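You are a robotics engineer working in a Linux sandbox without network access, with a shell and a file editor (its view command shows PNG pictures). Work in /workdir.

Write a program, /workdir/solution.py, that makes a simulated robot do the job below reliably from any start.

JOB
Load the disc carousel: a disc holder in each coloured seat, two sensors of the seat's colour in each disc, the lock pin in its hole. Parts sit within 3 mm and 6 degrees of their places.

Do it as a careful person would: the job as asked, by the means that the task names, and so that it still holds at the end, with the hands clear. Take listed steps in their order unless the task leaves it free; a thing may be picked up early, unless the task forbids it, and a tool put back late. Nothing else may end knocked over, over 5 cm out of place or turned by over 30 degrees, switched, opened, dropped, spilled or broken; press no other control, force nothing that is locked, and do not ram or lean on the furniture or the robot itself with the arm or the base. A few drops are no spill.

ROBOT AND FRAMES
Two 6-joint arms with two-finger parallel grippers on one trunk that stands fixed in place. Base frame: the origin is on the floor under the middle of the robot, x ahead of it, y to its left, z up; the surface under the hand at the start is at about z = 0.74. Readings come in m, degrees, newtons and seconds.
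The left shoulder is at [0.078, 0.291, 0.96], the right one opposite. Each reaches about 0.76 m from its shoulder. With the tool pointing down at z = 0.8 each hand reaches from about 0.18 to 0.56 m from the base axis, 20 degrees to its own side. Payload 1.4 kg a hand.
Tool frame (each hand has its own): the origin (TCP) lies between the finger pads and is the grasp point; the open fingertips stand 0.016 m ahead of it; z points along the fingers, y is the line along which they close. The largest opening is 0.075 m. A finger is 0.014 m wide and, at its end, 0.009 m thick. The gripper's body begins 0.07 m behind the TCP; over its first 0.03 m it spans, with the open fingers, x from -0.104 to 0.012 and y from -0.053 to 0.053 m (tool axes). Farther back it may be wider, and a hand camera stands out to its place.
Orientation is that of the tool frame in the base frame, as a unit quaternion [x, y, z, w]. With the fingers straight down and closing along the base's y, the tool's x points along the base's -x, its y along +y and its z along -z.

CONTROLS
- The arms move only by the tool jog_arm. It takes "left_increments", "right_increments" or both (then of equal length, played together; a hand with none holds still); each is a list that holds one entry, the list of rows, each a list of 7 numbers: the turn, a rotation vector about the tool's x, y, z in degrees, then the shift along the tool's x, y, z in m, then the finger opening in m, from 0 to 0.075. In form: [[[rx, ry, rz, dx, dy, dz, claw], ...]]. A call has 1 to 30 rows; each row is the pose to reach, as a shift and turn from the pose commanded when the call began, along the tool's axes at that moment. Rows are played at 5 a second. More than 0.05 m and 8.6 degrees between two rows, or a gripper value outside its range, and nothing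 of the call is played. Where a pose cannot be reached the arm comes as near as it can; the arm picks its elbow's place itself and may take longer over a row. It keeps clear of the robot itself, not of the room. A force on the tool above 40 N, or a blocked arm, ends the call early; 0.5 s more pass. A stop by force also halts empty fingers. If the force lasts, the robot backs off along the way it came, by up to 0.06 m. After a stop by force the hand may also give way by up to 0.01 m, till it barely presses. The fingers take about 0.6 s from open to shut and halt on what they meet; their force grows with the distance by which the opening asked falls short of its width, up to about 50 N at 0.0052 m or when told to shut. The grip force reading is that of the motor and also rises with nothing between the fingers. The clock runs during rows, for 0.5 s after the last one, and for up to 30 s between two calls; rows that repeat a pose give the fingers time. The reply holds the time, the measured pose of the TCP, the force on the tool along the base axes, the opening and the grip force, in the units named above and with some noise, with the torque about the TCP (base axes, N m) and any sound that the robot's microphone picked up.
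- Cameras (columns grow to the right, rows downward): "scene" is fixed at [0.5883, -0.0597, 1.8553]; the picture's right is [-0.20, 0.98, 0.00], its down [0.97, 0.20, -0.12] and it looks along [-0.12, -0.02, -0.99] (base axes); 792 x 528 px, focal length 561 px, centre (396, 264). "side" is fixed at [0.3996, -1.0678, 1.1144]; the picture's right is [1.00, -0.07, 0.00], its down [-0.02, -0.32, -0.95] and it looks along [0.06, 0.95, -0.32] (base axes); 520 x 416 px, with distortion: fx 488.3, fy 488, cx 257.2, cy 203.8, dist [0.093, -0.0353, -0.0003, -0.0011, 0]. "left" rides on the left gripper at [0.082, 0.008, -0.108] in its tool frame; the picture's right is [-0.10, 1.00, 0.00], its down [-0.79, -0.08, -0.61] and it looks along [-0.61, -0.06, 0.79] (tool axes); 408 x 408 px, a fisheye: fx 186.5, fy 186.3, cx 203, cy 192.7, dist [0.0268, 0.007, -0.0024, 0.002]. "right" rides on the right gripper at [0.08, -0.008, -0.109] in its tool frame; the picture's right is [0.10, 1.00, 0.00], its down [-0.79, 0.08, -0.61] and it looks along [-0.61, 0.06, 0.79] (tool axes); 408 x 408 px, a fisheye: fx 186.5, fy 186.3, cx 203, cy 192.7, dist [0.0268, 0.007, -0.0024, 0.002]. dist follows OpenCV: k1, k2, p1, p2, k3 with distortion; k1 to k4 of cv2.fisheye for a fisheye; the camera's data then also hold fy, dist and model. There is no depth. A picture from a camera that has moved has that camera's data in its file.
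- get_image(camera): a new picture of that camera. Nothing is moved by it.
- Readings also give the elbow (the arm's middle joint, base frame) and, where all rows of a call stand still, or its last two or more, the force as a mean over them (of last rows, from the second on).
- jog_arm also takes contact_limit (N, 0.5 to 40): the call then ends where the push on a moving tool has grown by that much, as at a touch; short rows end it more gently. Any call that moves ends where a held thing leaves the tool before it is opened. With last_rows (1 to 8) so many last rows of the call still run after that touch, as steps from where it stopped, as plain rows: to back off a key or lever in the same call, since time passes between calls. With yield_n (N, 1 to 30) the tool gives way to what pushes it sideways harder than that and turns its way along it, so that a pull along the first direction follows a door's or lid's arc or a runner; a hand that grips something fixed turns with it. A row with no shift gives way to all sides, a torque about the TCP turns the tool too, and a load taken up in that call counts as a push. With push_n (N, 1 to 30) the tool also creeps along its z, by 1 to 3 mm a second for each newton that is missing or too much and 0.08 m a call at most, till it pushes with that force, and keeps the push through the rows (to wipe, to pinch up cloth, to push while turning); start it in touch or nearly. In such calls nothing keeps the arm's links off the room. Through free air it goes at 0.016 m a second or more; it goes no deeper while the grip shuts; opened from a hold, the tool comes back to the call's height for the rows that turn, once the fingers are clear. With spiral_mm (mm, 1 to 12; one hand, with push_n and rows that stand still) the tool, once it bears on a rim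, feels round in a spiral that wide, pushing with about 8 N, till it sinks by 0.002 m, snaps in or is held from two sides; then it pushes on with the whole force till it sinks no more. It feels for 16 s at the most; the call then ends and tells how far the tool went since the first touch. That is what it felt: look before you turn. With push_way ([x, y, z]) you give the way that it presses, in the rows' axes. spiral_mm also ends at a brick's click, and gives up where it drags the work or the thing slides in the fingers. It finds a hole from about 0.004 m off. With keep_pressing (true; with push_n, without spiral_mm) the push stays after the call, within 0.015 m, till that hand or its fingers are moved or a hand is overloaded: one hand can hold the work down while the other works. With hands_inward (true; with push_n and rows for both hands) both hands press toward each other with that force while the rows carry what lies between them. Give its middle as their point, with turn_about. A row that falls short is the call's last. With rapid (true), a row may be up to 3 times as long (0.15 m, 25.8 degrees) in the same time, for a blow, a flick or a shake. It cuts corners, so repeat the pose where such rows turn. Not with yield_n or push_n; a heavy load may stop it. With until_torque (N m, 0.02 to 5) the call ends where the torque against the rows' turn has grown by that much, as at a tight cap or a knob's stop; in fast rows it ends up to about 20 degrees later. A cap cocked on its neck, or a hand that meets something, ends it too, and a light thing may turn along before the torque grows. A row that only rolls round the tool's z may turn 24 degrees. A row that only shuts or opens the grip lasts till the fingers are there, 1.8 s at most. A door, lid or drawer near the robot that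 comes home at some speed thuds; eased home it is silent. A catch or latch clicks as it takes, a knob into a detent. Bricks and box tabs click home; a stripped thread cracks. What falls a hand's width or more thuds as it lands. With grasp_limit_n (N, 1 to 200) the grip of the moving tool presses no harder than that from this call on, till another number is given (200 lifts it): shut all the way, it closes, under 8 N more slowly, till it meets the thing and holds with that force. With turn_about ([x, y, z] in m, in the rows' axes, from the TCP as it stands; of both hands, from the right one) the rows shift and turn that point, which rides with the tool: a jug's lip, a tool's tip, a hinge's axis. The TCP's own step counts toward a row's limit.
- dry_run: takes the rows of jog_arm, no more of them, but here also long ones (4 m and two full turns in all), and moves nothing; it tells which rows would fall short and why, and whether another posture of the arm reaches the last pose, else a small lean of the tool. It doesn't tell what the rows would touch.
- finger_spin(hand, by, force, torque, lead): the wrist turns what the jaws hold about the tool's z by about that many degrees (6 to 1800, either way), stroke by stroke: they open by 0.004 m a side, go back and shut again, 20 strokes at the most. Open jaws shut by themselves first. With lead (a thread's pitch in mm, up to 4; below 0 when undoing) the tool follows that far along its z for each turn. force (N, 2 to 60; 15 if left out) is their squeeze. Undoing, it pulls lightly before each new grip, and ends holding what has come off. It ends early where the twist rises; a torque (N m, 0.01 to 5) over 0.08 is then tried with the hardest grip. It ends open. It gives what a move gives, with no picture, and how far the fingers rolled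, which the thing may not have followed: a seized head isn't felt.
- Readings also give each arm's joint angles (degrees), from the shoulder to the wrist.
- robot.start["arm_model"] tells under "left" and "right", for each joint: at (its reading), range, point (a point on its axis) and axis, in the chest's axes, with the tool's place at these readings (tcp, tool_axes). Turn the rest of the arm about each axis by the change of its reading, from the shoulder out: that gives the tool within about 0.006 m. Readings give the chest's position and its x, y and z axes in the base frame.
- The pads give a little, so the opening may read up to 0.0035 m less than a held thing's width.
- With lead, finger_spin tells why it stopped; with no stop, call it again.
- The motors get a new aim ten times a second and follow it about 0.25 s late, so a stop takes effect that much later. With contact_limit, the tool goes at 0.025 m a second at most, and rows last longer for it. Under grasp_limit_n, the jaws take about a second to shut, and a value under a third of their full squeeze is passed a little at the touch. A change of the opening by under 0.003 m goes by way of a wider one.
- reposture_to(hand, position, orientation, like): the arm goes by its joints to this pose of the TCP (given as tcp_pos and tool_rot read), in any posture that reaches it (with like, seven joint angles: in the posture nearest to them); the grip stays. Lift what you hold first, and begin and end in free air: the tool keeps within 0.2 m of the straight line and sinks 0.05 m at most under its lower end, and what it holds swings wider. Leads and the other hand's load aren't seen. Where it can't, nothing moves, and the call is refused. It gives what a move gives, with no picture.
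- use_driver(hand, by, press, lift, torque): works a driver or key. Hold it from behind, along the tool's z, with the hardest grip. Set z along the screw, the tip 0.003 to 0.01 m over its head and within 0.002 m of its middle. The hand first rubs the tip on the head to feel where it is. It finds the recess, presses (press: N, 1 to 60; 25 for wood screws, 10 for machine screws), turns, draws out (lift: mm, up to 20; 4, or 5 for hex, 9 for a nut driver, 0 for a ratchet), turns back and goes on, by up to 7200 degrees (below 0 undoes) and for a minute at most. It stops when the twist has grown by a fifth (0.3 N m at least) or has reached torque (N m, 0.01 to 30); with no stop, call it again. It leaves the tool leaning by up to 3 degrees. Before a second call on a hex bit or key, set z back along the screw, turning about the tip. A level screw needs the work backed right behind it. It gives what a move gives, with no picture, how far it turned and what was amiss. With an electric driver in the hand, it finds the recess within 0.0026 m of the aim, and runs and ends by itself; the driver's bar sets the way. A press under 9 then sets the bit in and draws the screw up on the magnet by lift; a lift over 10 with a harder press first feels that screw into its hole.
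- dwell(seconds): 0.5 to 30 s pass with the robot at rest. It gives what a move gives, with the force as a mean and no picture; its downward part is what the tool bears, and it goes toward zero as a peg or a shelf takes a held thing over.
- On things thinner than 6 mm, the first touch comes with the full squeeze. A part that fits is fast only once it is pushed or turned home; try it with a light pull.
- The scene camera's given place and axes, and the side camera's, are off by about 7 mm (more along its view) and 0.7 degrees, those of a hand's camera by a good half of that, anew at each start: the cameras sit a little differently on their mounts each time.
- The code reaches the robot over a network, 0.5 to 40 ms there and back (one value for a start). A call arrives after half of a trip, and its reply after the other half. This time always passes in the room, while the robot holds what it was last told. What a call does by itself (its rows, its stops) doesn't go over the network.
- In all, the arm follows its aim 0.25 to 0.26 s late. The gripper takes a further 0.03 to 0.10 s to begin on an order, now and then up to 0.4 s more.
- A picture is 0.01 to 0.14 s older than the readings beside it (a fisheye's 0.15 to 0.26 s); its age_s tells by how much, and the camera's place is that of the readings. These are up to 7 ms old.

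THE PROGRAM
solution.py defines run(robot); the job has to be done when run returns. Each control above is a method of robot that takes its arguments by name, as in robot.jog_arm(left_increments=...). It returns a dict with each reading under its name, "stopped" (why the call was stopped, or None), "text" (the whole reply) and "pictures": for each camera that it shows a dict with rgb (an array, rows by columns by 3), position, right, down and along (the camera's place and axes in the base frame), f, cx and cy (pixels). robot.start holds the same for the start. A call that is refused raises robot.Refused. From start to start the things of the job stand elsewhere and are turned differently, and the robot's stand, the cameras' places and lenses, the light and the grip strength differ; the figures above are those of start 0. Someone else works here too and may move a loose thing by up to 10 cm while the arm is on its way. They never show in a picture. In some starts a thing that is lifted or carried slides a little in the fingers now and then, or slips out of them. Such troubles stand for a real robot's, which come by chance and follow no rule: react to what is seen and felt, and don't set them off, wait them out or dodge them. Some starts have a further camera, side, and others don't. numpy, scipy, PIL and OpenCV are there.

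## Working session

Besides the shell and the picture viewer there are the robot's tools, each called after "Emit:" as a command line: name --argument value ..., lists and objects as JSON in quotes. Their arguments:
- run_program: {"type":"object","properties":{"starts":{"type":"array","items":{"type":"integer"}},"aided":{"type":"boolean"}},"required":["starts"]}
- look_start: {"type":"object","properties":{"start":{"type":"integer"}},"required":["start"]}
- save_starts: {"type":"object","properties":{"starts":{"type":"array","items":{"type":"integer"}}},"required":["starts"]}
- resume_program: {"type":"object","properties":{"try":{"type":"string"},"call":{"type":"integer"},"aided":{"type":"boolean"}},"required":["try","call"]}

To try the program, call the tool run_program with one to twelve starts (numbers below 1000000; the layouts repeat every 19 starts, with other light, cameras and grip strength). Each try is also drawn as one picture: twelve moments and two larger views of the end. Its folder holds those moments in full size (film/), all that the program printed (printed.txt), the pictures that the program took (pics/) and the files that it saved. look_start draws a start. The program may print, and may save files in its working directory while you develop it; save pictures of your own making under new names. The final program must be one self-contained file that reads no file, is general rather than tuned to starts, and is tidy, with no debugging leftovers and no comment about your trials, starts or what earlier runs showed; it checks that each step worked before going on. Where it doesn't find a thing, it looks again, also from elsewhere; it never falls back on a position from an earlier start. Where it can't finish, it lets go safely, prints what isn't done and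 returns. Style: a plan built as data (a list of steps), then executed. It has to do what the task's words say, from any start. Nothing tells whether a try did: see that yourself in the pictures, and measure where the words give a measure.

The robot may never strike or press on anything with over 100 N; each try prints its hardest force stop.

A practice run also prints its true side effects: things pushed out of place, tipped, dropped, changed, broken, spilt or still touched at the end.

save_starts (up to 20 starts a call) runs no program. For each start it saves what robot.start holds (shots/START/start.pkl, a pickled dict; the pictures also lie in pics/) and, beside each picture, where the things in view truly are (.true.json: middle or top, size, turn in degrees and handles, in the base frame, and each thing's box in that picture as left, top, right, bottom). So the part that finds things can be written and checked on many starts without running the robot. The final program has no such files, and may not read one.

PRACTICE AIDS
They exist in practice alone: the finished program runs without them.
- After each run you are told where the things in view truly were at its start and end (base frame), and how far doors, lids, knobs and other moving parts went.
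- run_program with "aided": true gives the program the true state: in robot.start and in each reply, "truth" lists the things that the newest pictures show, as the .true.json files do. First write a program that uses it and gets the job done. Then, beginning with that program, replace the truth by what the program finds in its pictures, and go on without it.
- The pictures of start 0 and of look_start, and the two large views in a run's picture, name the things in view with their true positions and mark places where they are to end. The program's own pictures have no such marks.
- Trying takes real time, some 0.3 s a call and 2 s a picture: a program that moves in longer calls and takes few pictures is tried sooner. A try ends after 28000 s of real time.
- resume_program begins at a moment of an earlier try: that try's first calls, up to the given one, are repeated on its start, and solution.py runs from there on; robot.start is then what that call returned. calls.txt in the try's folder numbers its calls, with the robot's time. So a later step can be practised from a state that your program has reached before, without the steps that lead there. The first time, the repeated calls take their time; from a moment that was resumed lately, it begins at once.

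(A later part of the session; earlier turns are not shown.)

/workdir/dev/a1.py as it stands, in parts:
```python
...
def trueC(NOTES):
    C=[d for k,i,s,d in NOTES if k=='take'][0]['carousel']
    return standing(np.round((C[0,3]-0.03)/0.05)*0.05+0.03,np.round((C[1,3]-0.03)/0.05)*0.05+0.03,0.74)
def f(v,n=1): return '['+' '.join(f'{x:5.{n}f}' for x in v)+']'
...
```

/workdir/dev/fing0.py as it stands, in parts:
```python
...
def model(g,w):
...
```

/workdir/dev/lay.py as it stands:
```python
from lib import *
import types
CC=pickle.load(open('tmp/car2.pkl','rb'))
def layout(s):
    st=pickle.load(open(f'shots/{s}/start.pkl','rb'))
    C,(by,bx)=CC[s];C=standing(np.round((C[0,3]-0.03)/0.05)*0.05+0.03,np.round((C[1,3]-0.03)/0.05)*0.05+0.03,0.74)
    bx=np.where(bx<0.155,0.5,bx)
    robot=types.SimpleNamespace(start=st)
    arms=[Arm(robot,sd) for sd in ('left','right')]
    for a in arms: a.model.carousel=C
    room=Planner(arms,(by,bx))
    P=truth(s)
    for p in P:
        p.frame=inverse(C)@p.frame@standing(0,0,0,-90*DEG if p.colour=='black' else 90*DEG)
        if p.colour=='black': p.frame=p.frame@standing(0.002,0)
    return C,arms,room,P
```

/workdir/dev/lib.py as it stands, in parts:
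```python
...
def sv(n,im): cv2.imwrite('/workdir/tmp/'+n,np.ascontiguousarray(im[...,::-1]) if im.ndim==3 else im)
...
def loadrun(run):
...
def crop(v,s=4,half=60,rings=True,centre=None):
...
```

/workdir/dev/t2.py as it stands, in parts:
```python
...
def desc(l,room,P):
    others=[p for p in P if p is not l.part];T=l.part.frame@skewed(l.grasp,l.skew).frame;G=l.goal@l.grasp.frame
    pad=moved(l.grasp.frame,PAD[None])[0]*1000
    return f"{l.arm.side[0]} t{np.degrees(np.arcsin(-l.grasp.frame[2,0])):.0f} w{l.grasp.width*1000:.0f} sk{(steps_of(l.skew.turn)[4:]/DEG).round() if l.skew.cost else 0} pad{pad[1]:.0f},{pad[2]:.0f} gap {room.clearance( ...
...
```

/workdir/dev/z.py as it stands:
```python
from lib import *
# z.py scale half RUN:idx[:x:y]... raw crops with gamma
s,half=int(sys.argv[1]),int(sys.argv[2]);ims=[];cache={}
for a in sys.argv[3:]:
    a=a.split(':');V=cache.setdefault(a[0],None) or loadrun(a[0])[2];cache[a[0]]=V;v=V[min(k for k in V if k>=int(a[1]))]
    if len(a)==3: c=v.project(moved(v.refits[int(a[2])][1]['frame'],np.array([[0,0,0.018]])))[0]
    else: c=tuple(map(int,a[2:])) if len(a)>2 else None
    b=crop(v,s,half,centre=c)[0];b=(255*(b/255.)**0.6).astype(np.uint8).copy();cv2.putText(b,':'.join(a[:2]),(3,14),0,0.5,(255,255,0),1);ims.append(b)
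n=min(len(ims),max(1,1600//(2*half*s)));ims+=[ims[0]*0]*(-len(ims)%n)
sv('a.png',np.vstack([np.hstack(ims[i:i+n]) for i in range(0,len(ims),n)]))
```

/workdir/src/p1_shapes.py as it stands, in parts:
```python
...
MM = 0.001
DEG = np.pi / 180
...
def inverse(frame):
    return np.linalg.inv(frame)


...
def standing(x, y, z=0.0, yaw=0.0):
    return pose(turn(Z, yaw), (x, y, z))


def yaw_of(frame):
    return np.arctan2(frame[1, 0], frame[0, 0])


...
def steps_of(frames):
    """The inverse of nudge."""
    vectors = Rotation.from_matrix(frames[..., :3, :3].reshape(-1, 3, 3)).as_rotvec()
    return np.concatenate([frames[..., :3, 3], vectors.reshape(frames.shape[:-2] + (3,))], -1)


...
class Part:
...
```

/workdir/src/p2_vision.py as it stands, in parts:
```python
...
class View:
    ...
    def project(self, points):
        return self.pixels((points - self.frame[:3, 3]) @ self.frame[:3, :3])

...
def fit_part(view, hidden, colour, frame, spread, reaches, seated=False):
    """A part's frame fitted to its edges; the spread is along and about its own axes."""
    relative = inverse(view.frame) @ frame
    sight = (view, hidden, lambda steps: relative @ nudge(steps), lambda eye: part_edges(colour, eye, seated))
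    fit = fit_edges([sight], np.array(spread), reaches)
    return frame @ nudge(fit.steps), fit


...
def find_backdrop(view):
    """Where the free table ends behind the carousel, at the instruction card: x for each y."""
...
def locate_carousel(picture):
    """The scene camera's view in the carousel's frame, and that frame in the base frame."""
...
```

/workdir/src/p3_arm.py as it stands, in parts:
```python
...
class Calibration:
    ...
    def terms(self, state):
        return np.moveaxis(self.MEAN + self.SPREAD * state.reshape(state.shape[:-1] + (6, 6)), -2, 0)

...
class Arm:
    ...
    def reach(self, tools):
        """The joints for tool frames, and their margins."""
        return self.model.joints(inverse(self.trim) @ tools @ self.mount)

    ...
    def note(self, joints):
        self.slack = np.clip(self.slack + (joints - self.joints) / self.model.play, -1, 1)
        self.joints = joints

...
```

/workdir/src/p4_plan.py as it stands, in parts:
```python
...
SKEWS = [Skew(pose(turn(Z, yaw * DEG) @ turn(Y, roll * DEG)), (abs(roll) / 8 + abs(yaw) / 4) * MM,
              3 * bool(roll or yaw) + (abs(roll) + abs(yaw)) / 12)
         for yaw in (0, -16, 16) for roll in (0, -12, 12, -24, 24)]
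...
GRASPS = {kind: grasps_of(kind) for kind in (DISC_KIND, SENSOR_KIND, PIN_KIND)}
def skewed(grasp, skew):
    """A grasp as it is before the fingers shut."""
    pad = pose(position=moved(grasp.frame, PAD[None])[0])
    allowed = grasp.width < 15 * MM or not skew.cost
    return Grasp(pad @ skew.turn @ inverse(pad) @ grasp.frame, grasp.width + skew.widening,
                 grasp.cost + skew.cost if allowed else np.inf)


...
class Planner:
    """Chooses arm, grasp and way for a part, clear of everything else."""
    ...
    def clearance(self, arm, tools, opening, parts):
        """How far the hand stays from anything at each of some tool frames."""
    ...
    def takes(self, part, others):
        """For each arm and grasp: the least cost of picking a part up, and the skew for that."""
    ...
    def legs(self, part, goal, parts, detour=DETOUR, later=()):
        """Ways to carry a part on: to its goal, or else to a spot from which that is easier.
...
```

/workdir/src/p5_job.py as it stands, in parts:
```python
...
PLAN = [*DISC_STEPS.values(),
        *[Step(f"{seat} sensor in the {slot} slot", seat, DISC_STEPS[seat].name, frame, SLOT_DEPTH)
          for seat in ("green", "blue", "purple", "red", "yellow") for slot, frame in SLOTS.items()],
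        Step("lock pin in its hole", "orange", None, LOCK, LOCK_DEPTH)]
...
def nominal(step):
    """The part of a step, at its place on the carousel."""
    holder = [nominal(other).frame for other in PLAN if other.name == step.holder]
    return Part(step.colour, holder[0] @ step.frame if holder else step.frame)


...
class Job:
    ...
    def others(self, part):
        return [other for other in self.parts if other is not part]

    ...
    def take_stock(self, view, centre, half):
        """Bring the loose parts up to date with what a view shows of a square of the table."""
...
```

View /workdir/tmp/a.png

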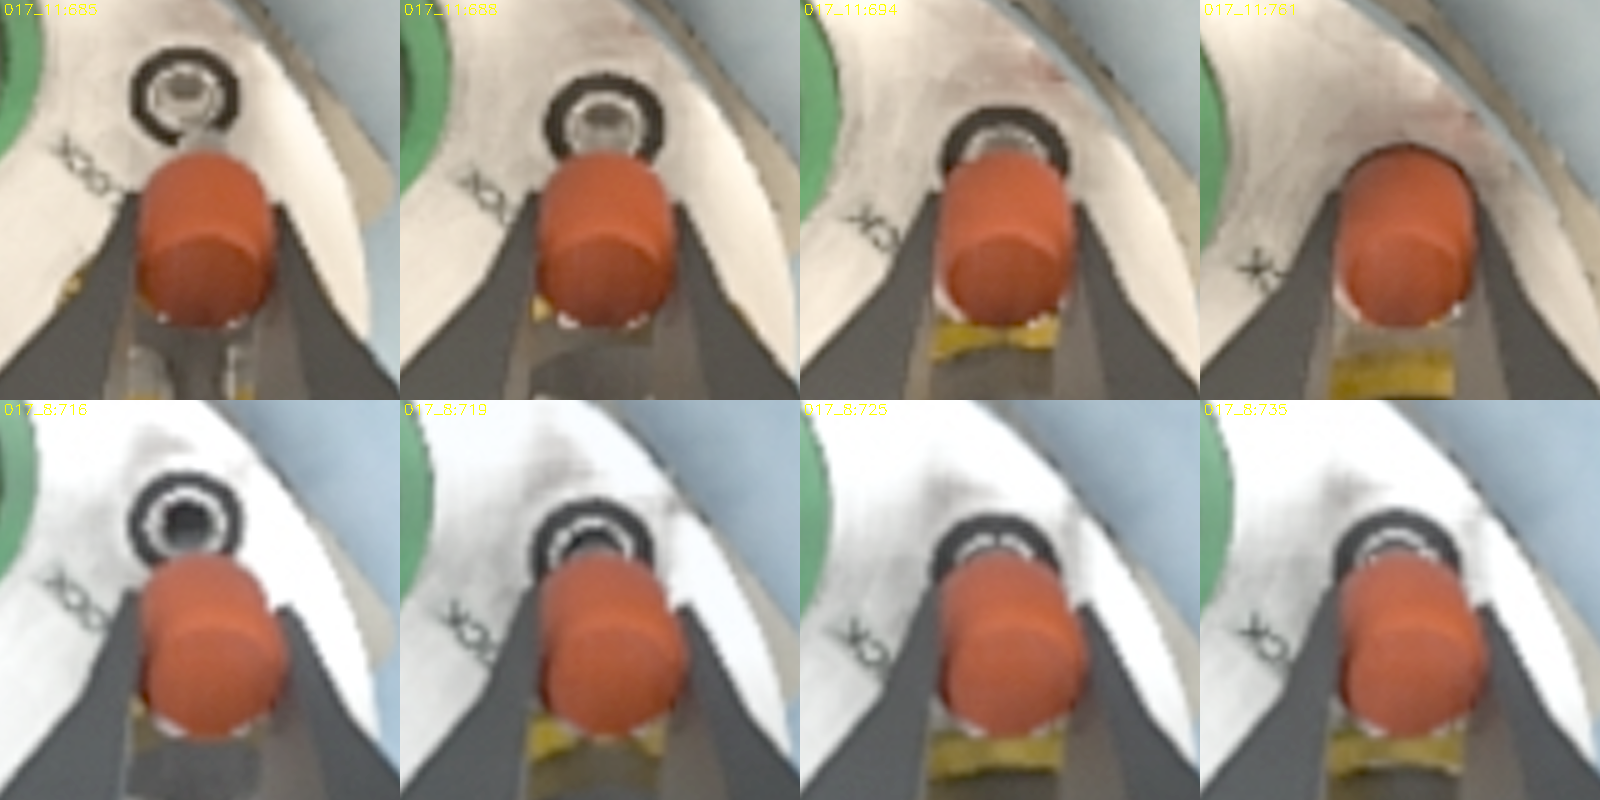

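```bash
cd /workdir && export OMP_NUM_THREADS=1 OPENBLAS_NUM_THREADS=1 && rm -f tmp/a.png && python3 dev/z.py 3 66 017_8:114 017_8:117 017_8:122 017_8:139 && awk '$1>=98 && $1<=150' runs/017_start8/log.txt | cut -c1-150; awk '$1>=446 && $1<=475' runs/017_start11/log.txt | cut -c1-150
```

```text
 101   look l False 0 0.0 tip moved [0.1 -0.0 -0.4] q [-11, 39, 90, 48, 90, 28]
 101     refit black 124/125  [-0.0 0.0 -0.0][0.0 0.0 -0.0] at [60.6 424.7 -0.0] 38.8
 102   line z [42.0] miss [0.9 1.0 0.2] F [-0.6, -0.2, 1.3]
 104   look l False 0 0.0 tip moved [-0.2 -0.1 -0.1] q [-11, 44, 92, 43, 91, 27]
 104     refit black 123/123  [0.1 -0.3 0.0][0.0 0.0 -0.2] at [60.8 424.5 0.0] 38.6
 104   settle True 0 [0.5 1.1 0.1] -> [0.5 1.1 0.1][0.0 -0.0 0.4]
 105   line z [26.0] miss [1.0 0.8 -1.0] F [0.9, 0.3, 1.9]
 106   settle True 1 [1.0 0.8 -1.0] -> [-0.1 0.1 -0.7][-0.1 0.2 -0.0]
 108   look l False 0 0.0 tip moved [-0.1 -0.0 0.0] q [-11, 46, 93, 40, 90, 27]
 108     refit black 108/121  [0.2 -0.3 0.1][0.0 0.0 -0.2] at [61.1 424.3 0.1] 38.4
 109   grip [0.0 57.1] 49.5
 109   held off [0.4 -0.6 0.7][-0.0 -0.2 -0.2]
 110   line z [60.3] miss [-2.3 -0.5 -4.0] F [-0.2, 0.1, -2.4]
 110  PUT [28.4 87.5 46.0]
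 114   look l True 254 1.0 tip moved [-1.2 -1.6 0.4] q [35, 40, 83, 54, 89, 107]
 114     refit black 83/105  [-0.1 0.2 0.3][-0.0 -0.2 0.0] at [25.6 84.2 72.7] 72.0
 115   line z [83.0] miss [-0.5 1.4 -1.4] F [-0.4, -0.5, 0.9]
 117   look l True 193 0.98 tip moved [0.1 0.7 -1.5] q [34, 41, 85, 51, 89, 106]
 117     refit black 86/105  [-0.2 0.1 0.3][0.0 0.1 -0.1] at [27.8 89.5 55.4] 71.9
 118   settle True 1 [-1.6 2.8 3.4] -> [-0.6 -0.5 3.2][0.2 0.3 -0.1]
 119   dip [8.7] moved [-1.7 1.1 -6.7] F [-0.1, 0.8, 0.7]
 120   line z [67.2] miss [0.1 -0.1 5.5] F [1.0, -0.5, 5.4]
 122   look l True 165 0.99 tip moved [0.6 0.8 0.7] q [34, 42, 85, 50, 89, 107]
 122     refit black 84/105  [-1.2 0.2 1.3][0.0 0.8 -0.1] at [27.3 87.0 49.9] 71.9
 122   MISSED [-1.1 -0.5 -2.1] next [0.2 0.4 -0.9]
 123   dip [-5.6] moved [0.2 0.1 1.9] F [-1.9, 1.6, -1.9]
 126   settle True 3 [-1.3 -0.6 0.7] -> [0.2 0.0 3.2][-0.1 0.2 -0.1]
 127   dip [8.7] moved [-1.6 0.9 -4.7] F [-1.7, 1.0, 0.7]
 129   look l True 164 0.99 tip moved [-0.1 -0.5 0.2] q [34, 42, 86, 50, 89, 107]
 129     refit black 82/105  [1.2 -0.2 -1.2][0.0 -0.6 0.2] at [28.6 88.7 48.6] 72.1
 129   MISSED [0.2 1.2 -3.4] next [0.2 0.1 -1.5]
 130   dip [-6.0] moved [1.0 -0.8 5.2] F [-0.8, 1.3, -0.3]
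 131   settle True 1 [-0.1 1.0 3.3] -> [-0.0 0.1 3.7][0.2 0.2 0.0]
 132   dip [9.2] moved [-1.6 1.2 -5.6] F [-2.0, 1.9, 0.7]
 134   look l True 165 1.01 tip moved [0.3 0.0 -0.0] q [34, 42, 86, 50, 89, 106]
 134     refit black 79/105  [0.1 0.0 -0.1][0.0 -0.2 0.0] at [28.5 88.1 48.5] 72.1
 134   MISSED [0.0 0.6 -3.5] next [0.3 -0.0 -2.1]
 135   dip [-5.4] moved [0.2 -0.4 4.6] F [-5.7, 3.7, -1.3]
 136   settle True 1 [-1.0 1.0 3.3] -> [-0.4 0.3 3.6][0.4 0.3 0.0]
 137   dip [9.1] moved [-1.3 1.0 -5.0] F [-1.4, 0.7, 1.7]
 139   look l True 166 1.0 tip moved [0.2 0.7 0.1] q [34, 42, 86, 50, 89, 106]
 139     refit black 83/105  [0.4 -0.0 -0.4][0.0 -0.4 0.1] at [28.4 89.1 48.1] 72.0
 139   MISSED [-0.0 1.6 -3.9] next [0.3 -0.1 -2.7]
 140   dip [-5.3] moved [1.2 -0.9 4.5] F [2.2, -1.2, -0.8]
 141   settle True 1 [-0.0 1.5 3.3] -> [-0.7 0.7 3.1][0.7 0.2 -0.0]
 142   dip [8.6] moved [-1.5 1.1 -4.5] F [-0.6, 0.5, 1.1]
 144   look l True 167 1.01 tip moved [0.5 -0.3 0.2] q [34, 42, 86, 50, 89, 106]
 144     refit black 85/106  [-1.2 0.2 1.2][0.0 0.9 -0.2] at [27.4 87.0 49.4] 71.8
 144   MISSED [-1.0 -0.5 -2.6] next [1.2 1.7 -2.5]
 145   dip [-3.5] moved [0.1 -0.1 2.1] F [-3.0, 1.4, -1.3]
 147   settle True 2 [-2.8 -1.8 2.0] -> [-0.5 -0.2 2.6][0.4 0.2 -0.2]
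 148   dip [8.1] moved [-1.2 0.5 -2.5] F [-0.4, 0.5, 1.0]
 150   look l True 164 0.99 tip moved [-0.7 -0.8 0.1] q [34, 42, 85, 50, 90, 106]
 150     refit black 83/105  [1.0 -0.1 -1.0][0.0 -0.6 0.1] at [28.3 89.0 48.7] 71.7
 150   MISSED [-0.1 1.5 -3.3] next [1.2 1.7 -2.5]
 449   look l True 91 0.99 tip moved [0.5 1.5 -0.3] q [31, 59, 43, 58, 99, 31]
 449     refit purple 25/58  [0.1 0.0 0.1][-0.0 0.0 0.0] at [100.6 -0.8 81.7] -0.4
 449     refit black 17/17  [0.3 -0.0 0.0][0.0 0.0 0.0] at [91.8 -0.2 46.0] -0.2
 450   line z [114.0] miss [-0.9 1.0 -1.2] F [4.3, -3.2, -0.6]
 452   look l True 87 1.01 tip moved [-0.8 -1.3 -1.7] q [30, 59, 46, 55, 99, 31]
 452     refit purple 25/58  [0.0 0.0 0.0][-0.0 0.0 -0.0] at [102.7 -0.4 69.2] -0.2
 452     refit black 15/17  [0.2 0.1 0.0][0.0 0.0 0.0] at [91.9 -0.1 46.0] -0.2
 456   settle True 4 [-3.0 0.2 3.3] -> [0.2 -0.1 3.3][0.5 0.0 0.5]
 457   dip [8.8] moved [-1.5 1.1 -7.0] F [5.8, -3.6, 1.4]
 458   line z [95.5] miss [0.2 -0.2 3.5] F [7.9, -4.6, 5.3]
 460   look l True 81 0.99 tip moved [-0.1 0.1 0.0] q [31, 59, 48, 53, 100, 31]
 460     refit purple 19/58 BAD [-0.7 0.0 -1.0][-0.0 0.0 0.0] at [103.9 0.3 56.0] 0.3
 460  PUT [-60.0 195.0 0.0]
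 464   look l True 94 0.98 tip moved [0.2 1.0 0.3] q [14, 14, 133, 11, 93, 15]
 464     refit purple 29/58  [0.7 0.0 1.0][0.0 0.0 0.0] at [-59.5 193.6 23.3] -0.4
 465   line z [48.0] miss [-0.5 0.6 -1.2] F [-0.2, 1.1, 3.0]
 467   look l True 64 0.97 tip moved [-0.1 -0.3 -0.1] q [14, 17, 135, 6, 94, 16]
 467     refit purple 25/58  [0.0 0.0 0.0][-0.0 0.0 0.0] at [-60.8 195.4 4.7] 0.2
 468   settle True 1 [-4.2 1.3 4.7] -> [0.3 -0.0 2.1][0.1 0.3 0.2]
 469   line z [38.4] miss [1.4 -0.3 3.1] F [-0.5, 1.0, 7.0]
 471   look l True 59 0.95 tip moved [0.2 -0.0 0.5] q [14, 18, 135, 4, 94, 16]
 471     refit purple 25/58  [-0.0 0.0 -0.0][0.0 -0.0 -0.0] at [-56.5 194.2 0.0] 0.2
 472   grip [41.1 41.0] 0.0
 473   line z [77.0] miss [-1.2 0.2 -0.7] F [-0.2, -0.1, -2.7]
 475   look l True 96 0.96 tip moved [-0.2 0.2 -0.3] q [14, 12, 132, 13, 94, 16]
 475     refit purple 58/58  [-0.3 0.2 -0.0][0.0 0.0 0.3] at [-56.8 194.4 -0.0] 0.5
 475   placed False off [3.2 -0.6 -0.0][0.0 0.0 0.5]
 475 TROUBLE the part has turned in the fingers
 475  TAKE left purple [-56.8 194.4 -0.0] tilt -16 w [10.6] pad [0.0 0.0 26.0] skew [0. 0.] cost 1.7 last True
```

View /workdir/tmp/a.png

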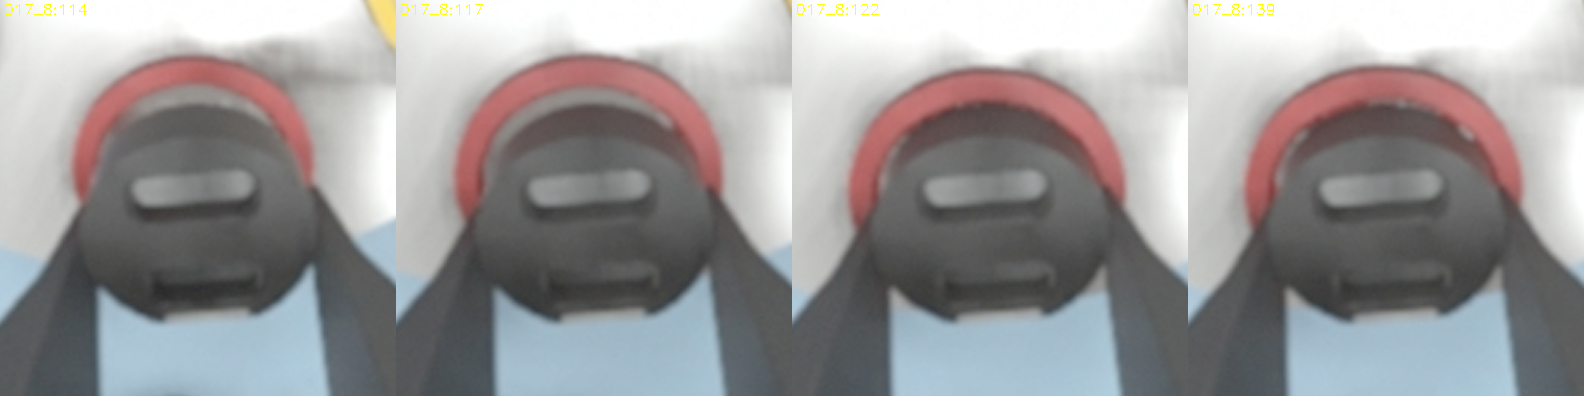

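```bash
cd /workdir && export OMP_NUM_THREADS=1 OPENBLAS_NUM_THREADS=1 && cat > dev/replay.py <<'E'
from a1 import *
import types
def state(run,idx):
    LOG,NOTES,V=loadrun(run);C=[d for k,i,s,d in NOTES if k=='take'][0]['carousel']
    robot=types.SimpleNamespace(start=LOG[0][2]);job=Job(robot)
    for a in job.arms:
        a.model.carousel=C;v=V[max(i for i in V if i<=idx and V[i].side==a.side)]
        a.model.state=v.note['state'];a.mount=v.note['mount'];a.joints=v.note['q']
    pics=[dict(l[2]['pictures']['scene']) for l in LOG[1:] if l[0]=='get_image' and l[1]['camera']=='scene']
    for p in pics: p['rgb']=cv2.imdecode(p['rgb'],1)
    view,_=locate_carousel(pics[0]);job.scene_frame=view.frame;job.planner=Planner(job.arms,find_backdrop(view))
    return job,LOG,NOTES,V
E
cat > /tmp/x.py <<'E'
import sys;sys.path.insert(0,'/workdir/dev')
from replay import *
job,LOG,NOTES,V=state('017_9',630)
print(job.planner.backdrop[0][::20],job.planner.backdrop[1][::20])
for a in job.arms: print(a.model.terms(a.model.state)[1]/DEG, a.model.terms(a.model.state)[0])
p=Part('red',standing(0.215,-0.242,0,162*DEG))
t,s=job.planner.takes(p,[]);print(t.min(1))
arm=job.arms[1]
for sk in SKEWS[:5]:
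  gs=[skewed(g,sk) for g in GRASPS[p.kind]];tools=p.frame@np.array([g.frame for g in gs]);j,m=arm.reach(tools);ok=m>2*DEG
  c=job.planner.clearance(arm,tools,0.02,[]);print(ok.sum(),[(round(np.arcsin(-g.frame[2,0])/DEG),round(g.width*1000),round(cc*1000),round(mm/DEG)) for g,o,cc,mm in zip(gs,ok,c,m) if o][:12])
E
python3 /tmp/x.py; rm -f tmp/a.png; python3 - <<'E'
import sys;sys.path.insert(0,'/workdir/dev')
from a1 import *
LOG,NOTES,V=loadrun('017_9');C=trueC(NOTES);ims=[]
for i,p in ((473,(0.093,0.088,0.051)),(479,(0.093,0.088,0.051)),(484,(0.093,0.088,0.051)),(506,(0.093,0.088,0.051)),(515,(-0.078,-0.124,0.005)),(519,(-0.078,-0.124,0.005)),(524,(-0.078,-0.124,0.005)),(528,(-0.078,-0.124,0.005))):
    v=V[i];ims.append(crop(v,5,40,centre=v.project(np.array([p]))[0])[0])
print([t for t in V[524].truth if 'purple' in t['name']])
sv('a.png',np.vstack([np.hstack(ims[:4]),np.hstack(ims[4:])]))
E
```

```text
[-0.35 -0.31 -0.27 -0.23 -0.19 -0.15 -0.11 -0.07 -0.03  0.01  0.05  0.09  0.13  0.17  0.21  0.25  0.29  0.33] [0.498 0.498 0.498 0.394 0.312 0.23  0.186 0.186 0.186 0.192 0.198 0.206 0.212 0.22  0.226 0.234 0.242 0.288]
[ 0.     -0.3824  0.3506  1.0052  0.5488  1.0171] [ 0.0026 -0.0092 -0.0026  0.0018 -0.0104 -0.0116]
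[ 0.      0.1205 -0.3649 -3.3459 -3.084   0.4836] [-0.0239 -0.0141  0.0008 -0.0103 -0.0144 -0.0236]
[   inf 5.6217]
2 [(45, 25, 17, 10), (50, 25, 4, 16)]
0 []
5 [(45, 27, 17, 10), (49, 27, 7, 15), (53, 27, -1, 19), (57, 27, -1, 22), (62, 27, -1, 25)]
0 []
58 [(-29, 14, 19, 3), (-22, 14, 19, 4), (-15, 14, 19, 3), (-29, 14, 20, 3), (-22, 14, 20, 4), (-15, 14, 20, 3), (-29, 14, 19, 4), (-22, 14, 19, 5), (-15, 14, 19, 4), (-29, 14, 20, 4), (-22, 14, 20, 5), (-15, 14, 20, 4)]
[{'name': 'purple-top sensor', 'centre': [0.402, -0.144, 0.745], 'size': [0.028, 0.011, 0.036], 'yaw': 63.0, 'tilt': 91, 'foot_top_z': [0.74, 0.751]}, {'name': 'purple-top sensor', 'centre': [0.573, 0.068, 0.791], 'size': [0.028, 0.011, 0.036], 'yaw': 136.0, 'tilt': 91, 'foot_top_z': [0.786, 0.797]}]
```

View /workdir/tmp/a.png

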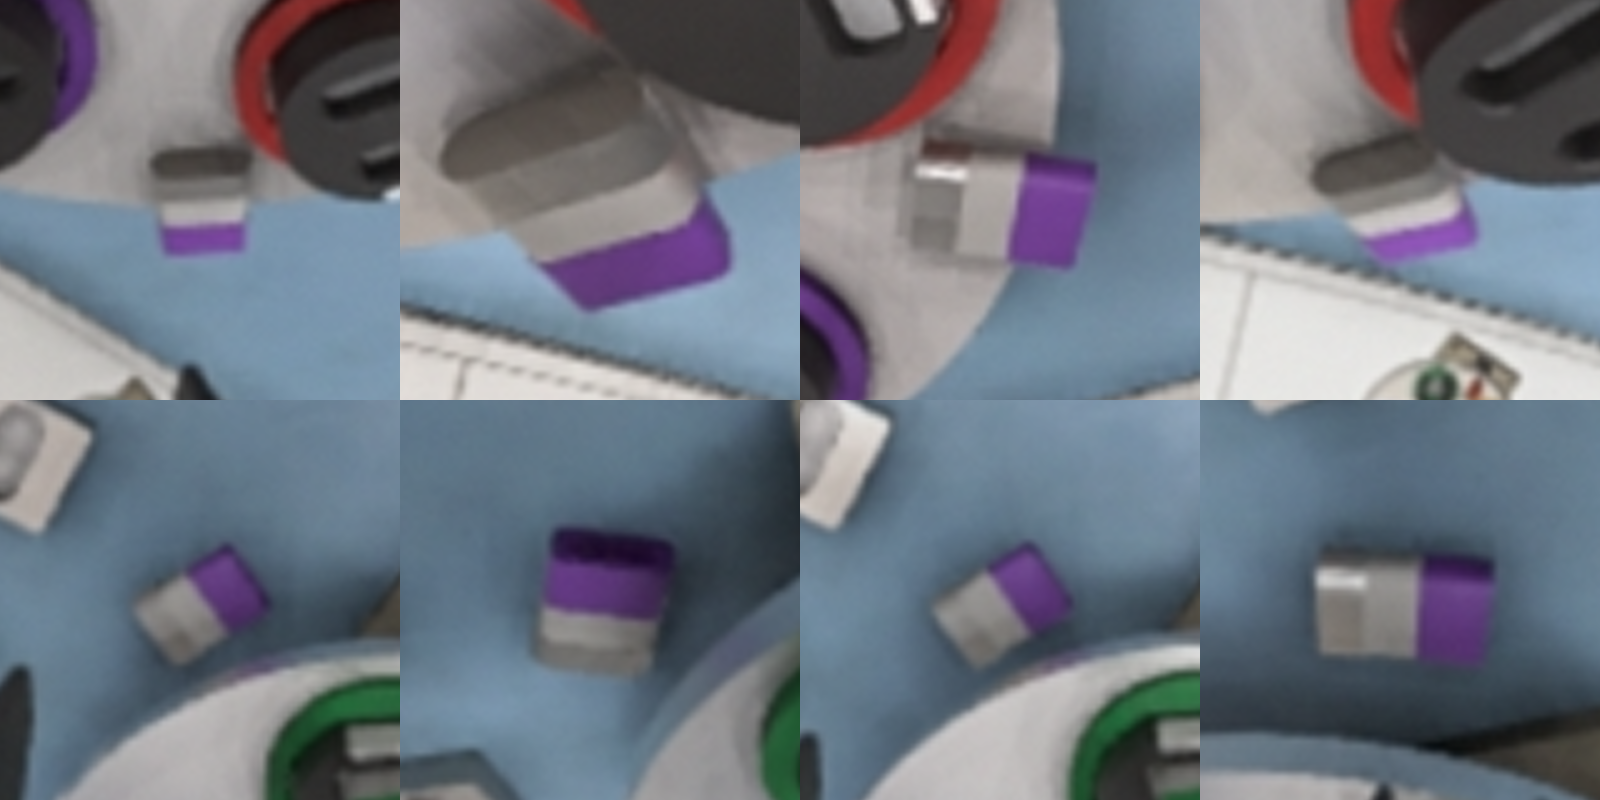

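```bash
cd /workdir && export OMP_NUM_THREADS=1 OPENBLAS_NUM_THREADS=1 && cat > /tmp/x.py <<'E'
import sys;sys.path.insert(0,'/workdir/dev')
from replay import *
from t2 import desc
job,LOG,NOTES,V=state('017_9',630)
job.fitted={s.name:nominal(s) for s in PLAN if s.colour in('black','green','blue') or s.name=='red sensor in the inner slot'}
for i in sorted(V)[:12]:
    v=V[i];v.located=True;v.border=v.border;job.take_stock(v,v.frame[:2,3],0.25)
print([(p.colour,(p.frame[:2,3]*1000).round(),round(yaw_of(p.frame)/DEG),round(p.match,2)) for p in job.loose if p.colour in('red','purple')])
p=max([p for p in job.loose if p.colour=='red'],key=lambda p:p.frame[0,3]);job.loose=[p]
goal=nominal([s for s in PLAN if s.name=='red sensor in the outer slot'][0]).frame
for p in (p,Part('red',standing(0.217,-0.241,0,162*DEG))):
  job.loose=[p];t,s=job.planner.takes(p,job.others(p));print(t.min(1),np.isfinite(t).sum())
  for l in job.planner.legs(p,goal,job.parts): print(desc(l,job.planner,job.parts))
E
python3 /tmp/x.py
```

```text
[('red', array([-149.,  -57.]), 59, np.float64(0.86)), ('purple', array([-156., -171.]), 82, np.float64(0.93)), ('purple', array([ 156., -259.]), 125, np.float64(0.96)), ('red', array([ 216., -242.]), 161, np.float64(0.94))]
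[   inf 5.7661] 54
r t45 w25 sk0 pad0,32 gap 17/7 elb 39/61 c6.4
[   inf 5.7558] 48
r t45 w25 sk0 pad0,32 gap 17/7 elb 40/61 c6.4
```

```bash
cd /workdir && export OMP_NUM_THREADS=1 OPENBLAS_NUM_THREADS=1 && cat > /tmp/x.py <<'E'
import sys;sys.path.insert(0,'/workdir/dev')
from a1 import *
for run in ('017_7','017_8','017_9','017_11','015_7','015_11'):
    LOG,NOTES,V=loadrun(run);out=[]
    for k,i,s,d in NOTES:
        if k=='release' and d.get('colour')=='black' and d['place'][2,3]>0.04:
            v=V[i-1];F,fit=fit_part(v,v.hidden,'black',d['frame'],(2*MM,2*MM,2*MM,0,0,3*DEG),(4,3,2,1.5),True)
            e=steps_of(inverse(d['place'])@F);out.append(f(e[:3]*1000)+f' {fit.share:.2f}')
    print(run,*out)
E
python3 /tmp/x.py
```

```text
017_7 [ -0.1  -0.4  -0.1] 0.93 [ -0.2   0.4  -0.1] 0.88 [  0.6  -0.3  -0.4] 0.98 [  0.5   0.1  -0.1] 0.96 [ -0.1  -0.6   0.2] 0.92
017_8 [ -0.7  -0.5  -0.2] 0.95 [  0.1   1.1  -0.2] 0.93 [  0.6   0.0   0.0] 0.97 [  0.4  -0.3   0.8] 0.80 [  0.5  -0.7  -0.2] 0.95
017_9 [  0.4  -0.3   0.1] 0.76 [ -0.0   0.7  -0.2] 0.93 [  0.9   0.2  -0.2] 0.99 [ -0.5  -0.6   0.6] 0.86 [  0.3  -0.4  -0.1] 0.94
017_11 [  0.4  -0.2   0.3] 0.92 [  0.6   0.3   0.3] 0.96 [  0.9   0.1   0.0] 0.96 [  0.2  -0.8   0.3] 0.95 [ -0.3   0.6   0.1] 0.95
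015_7
015_11
```

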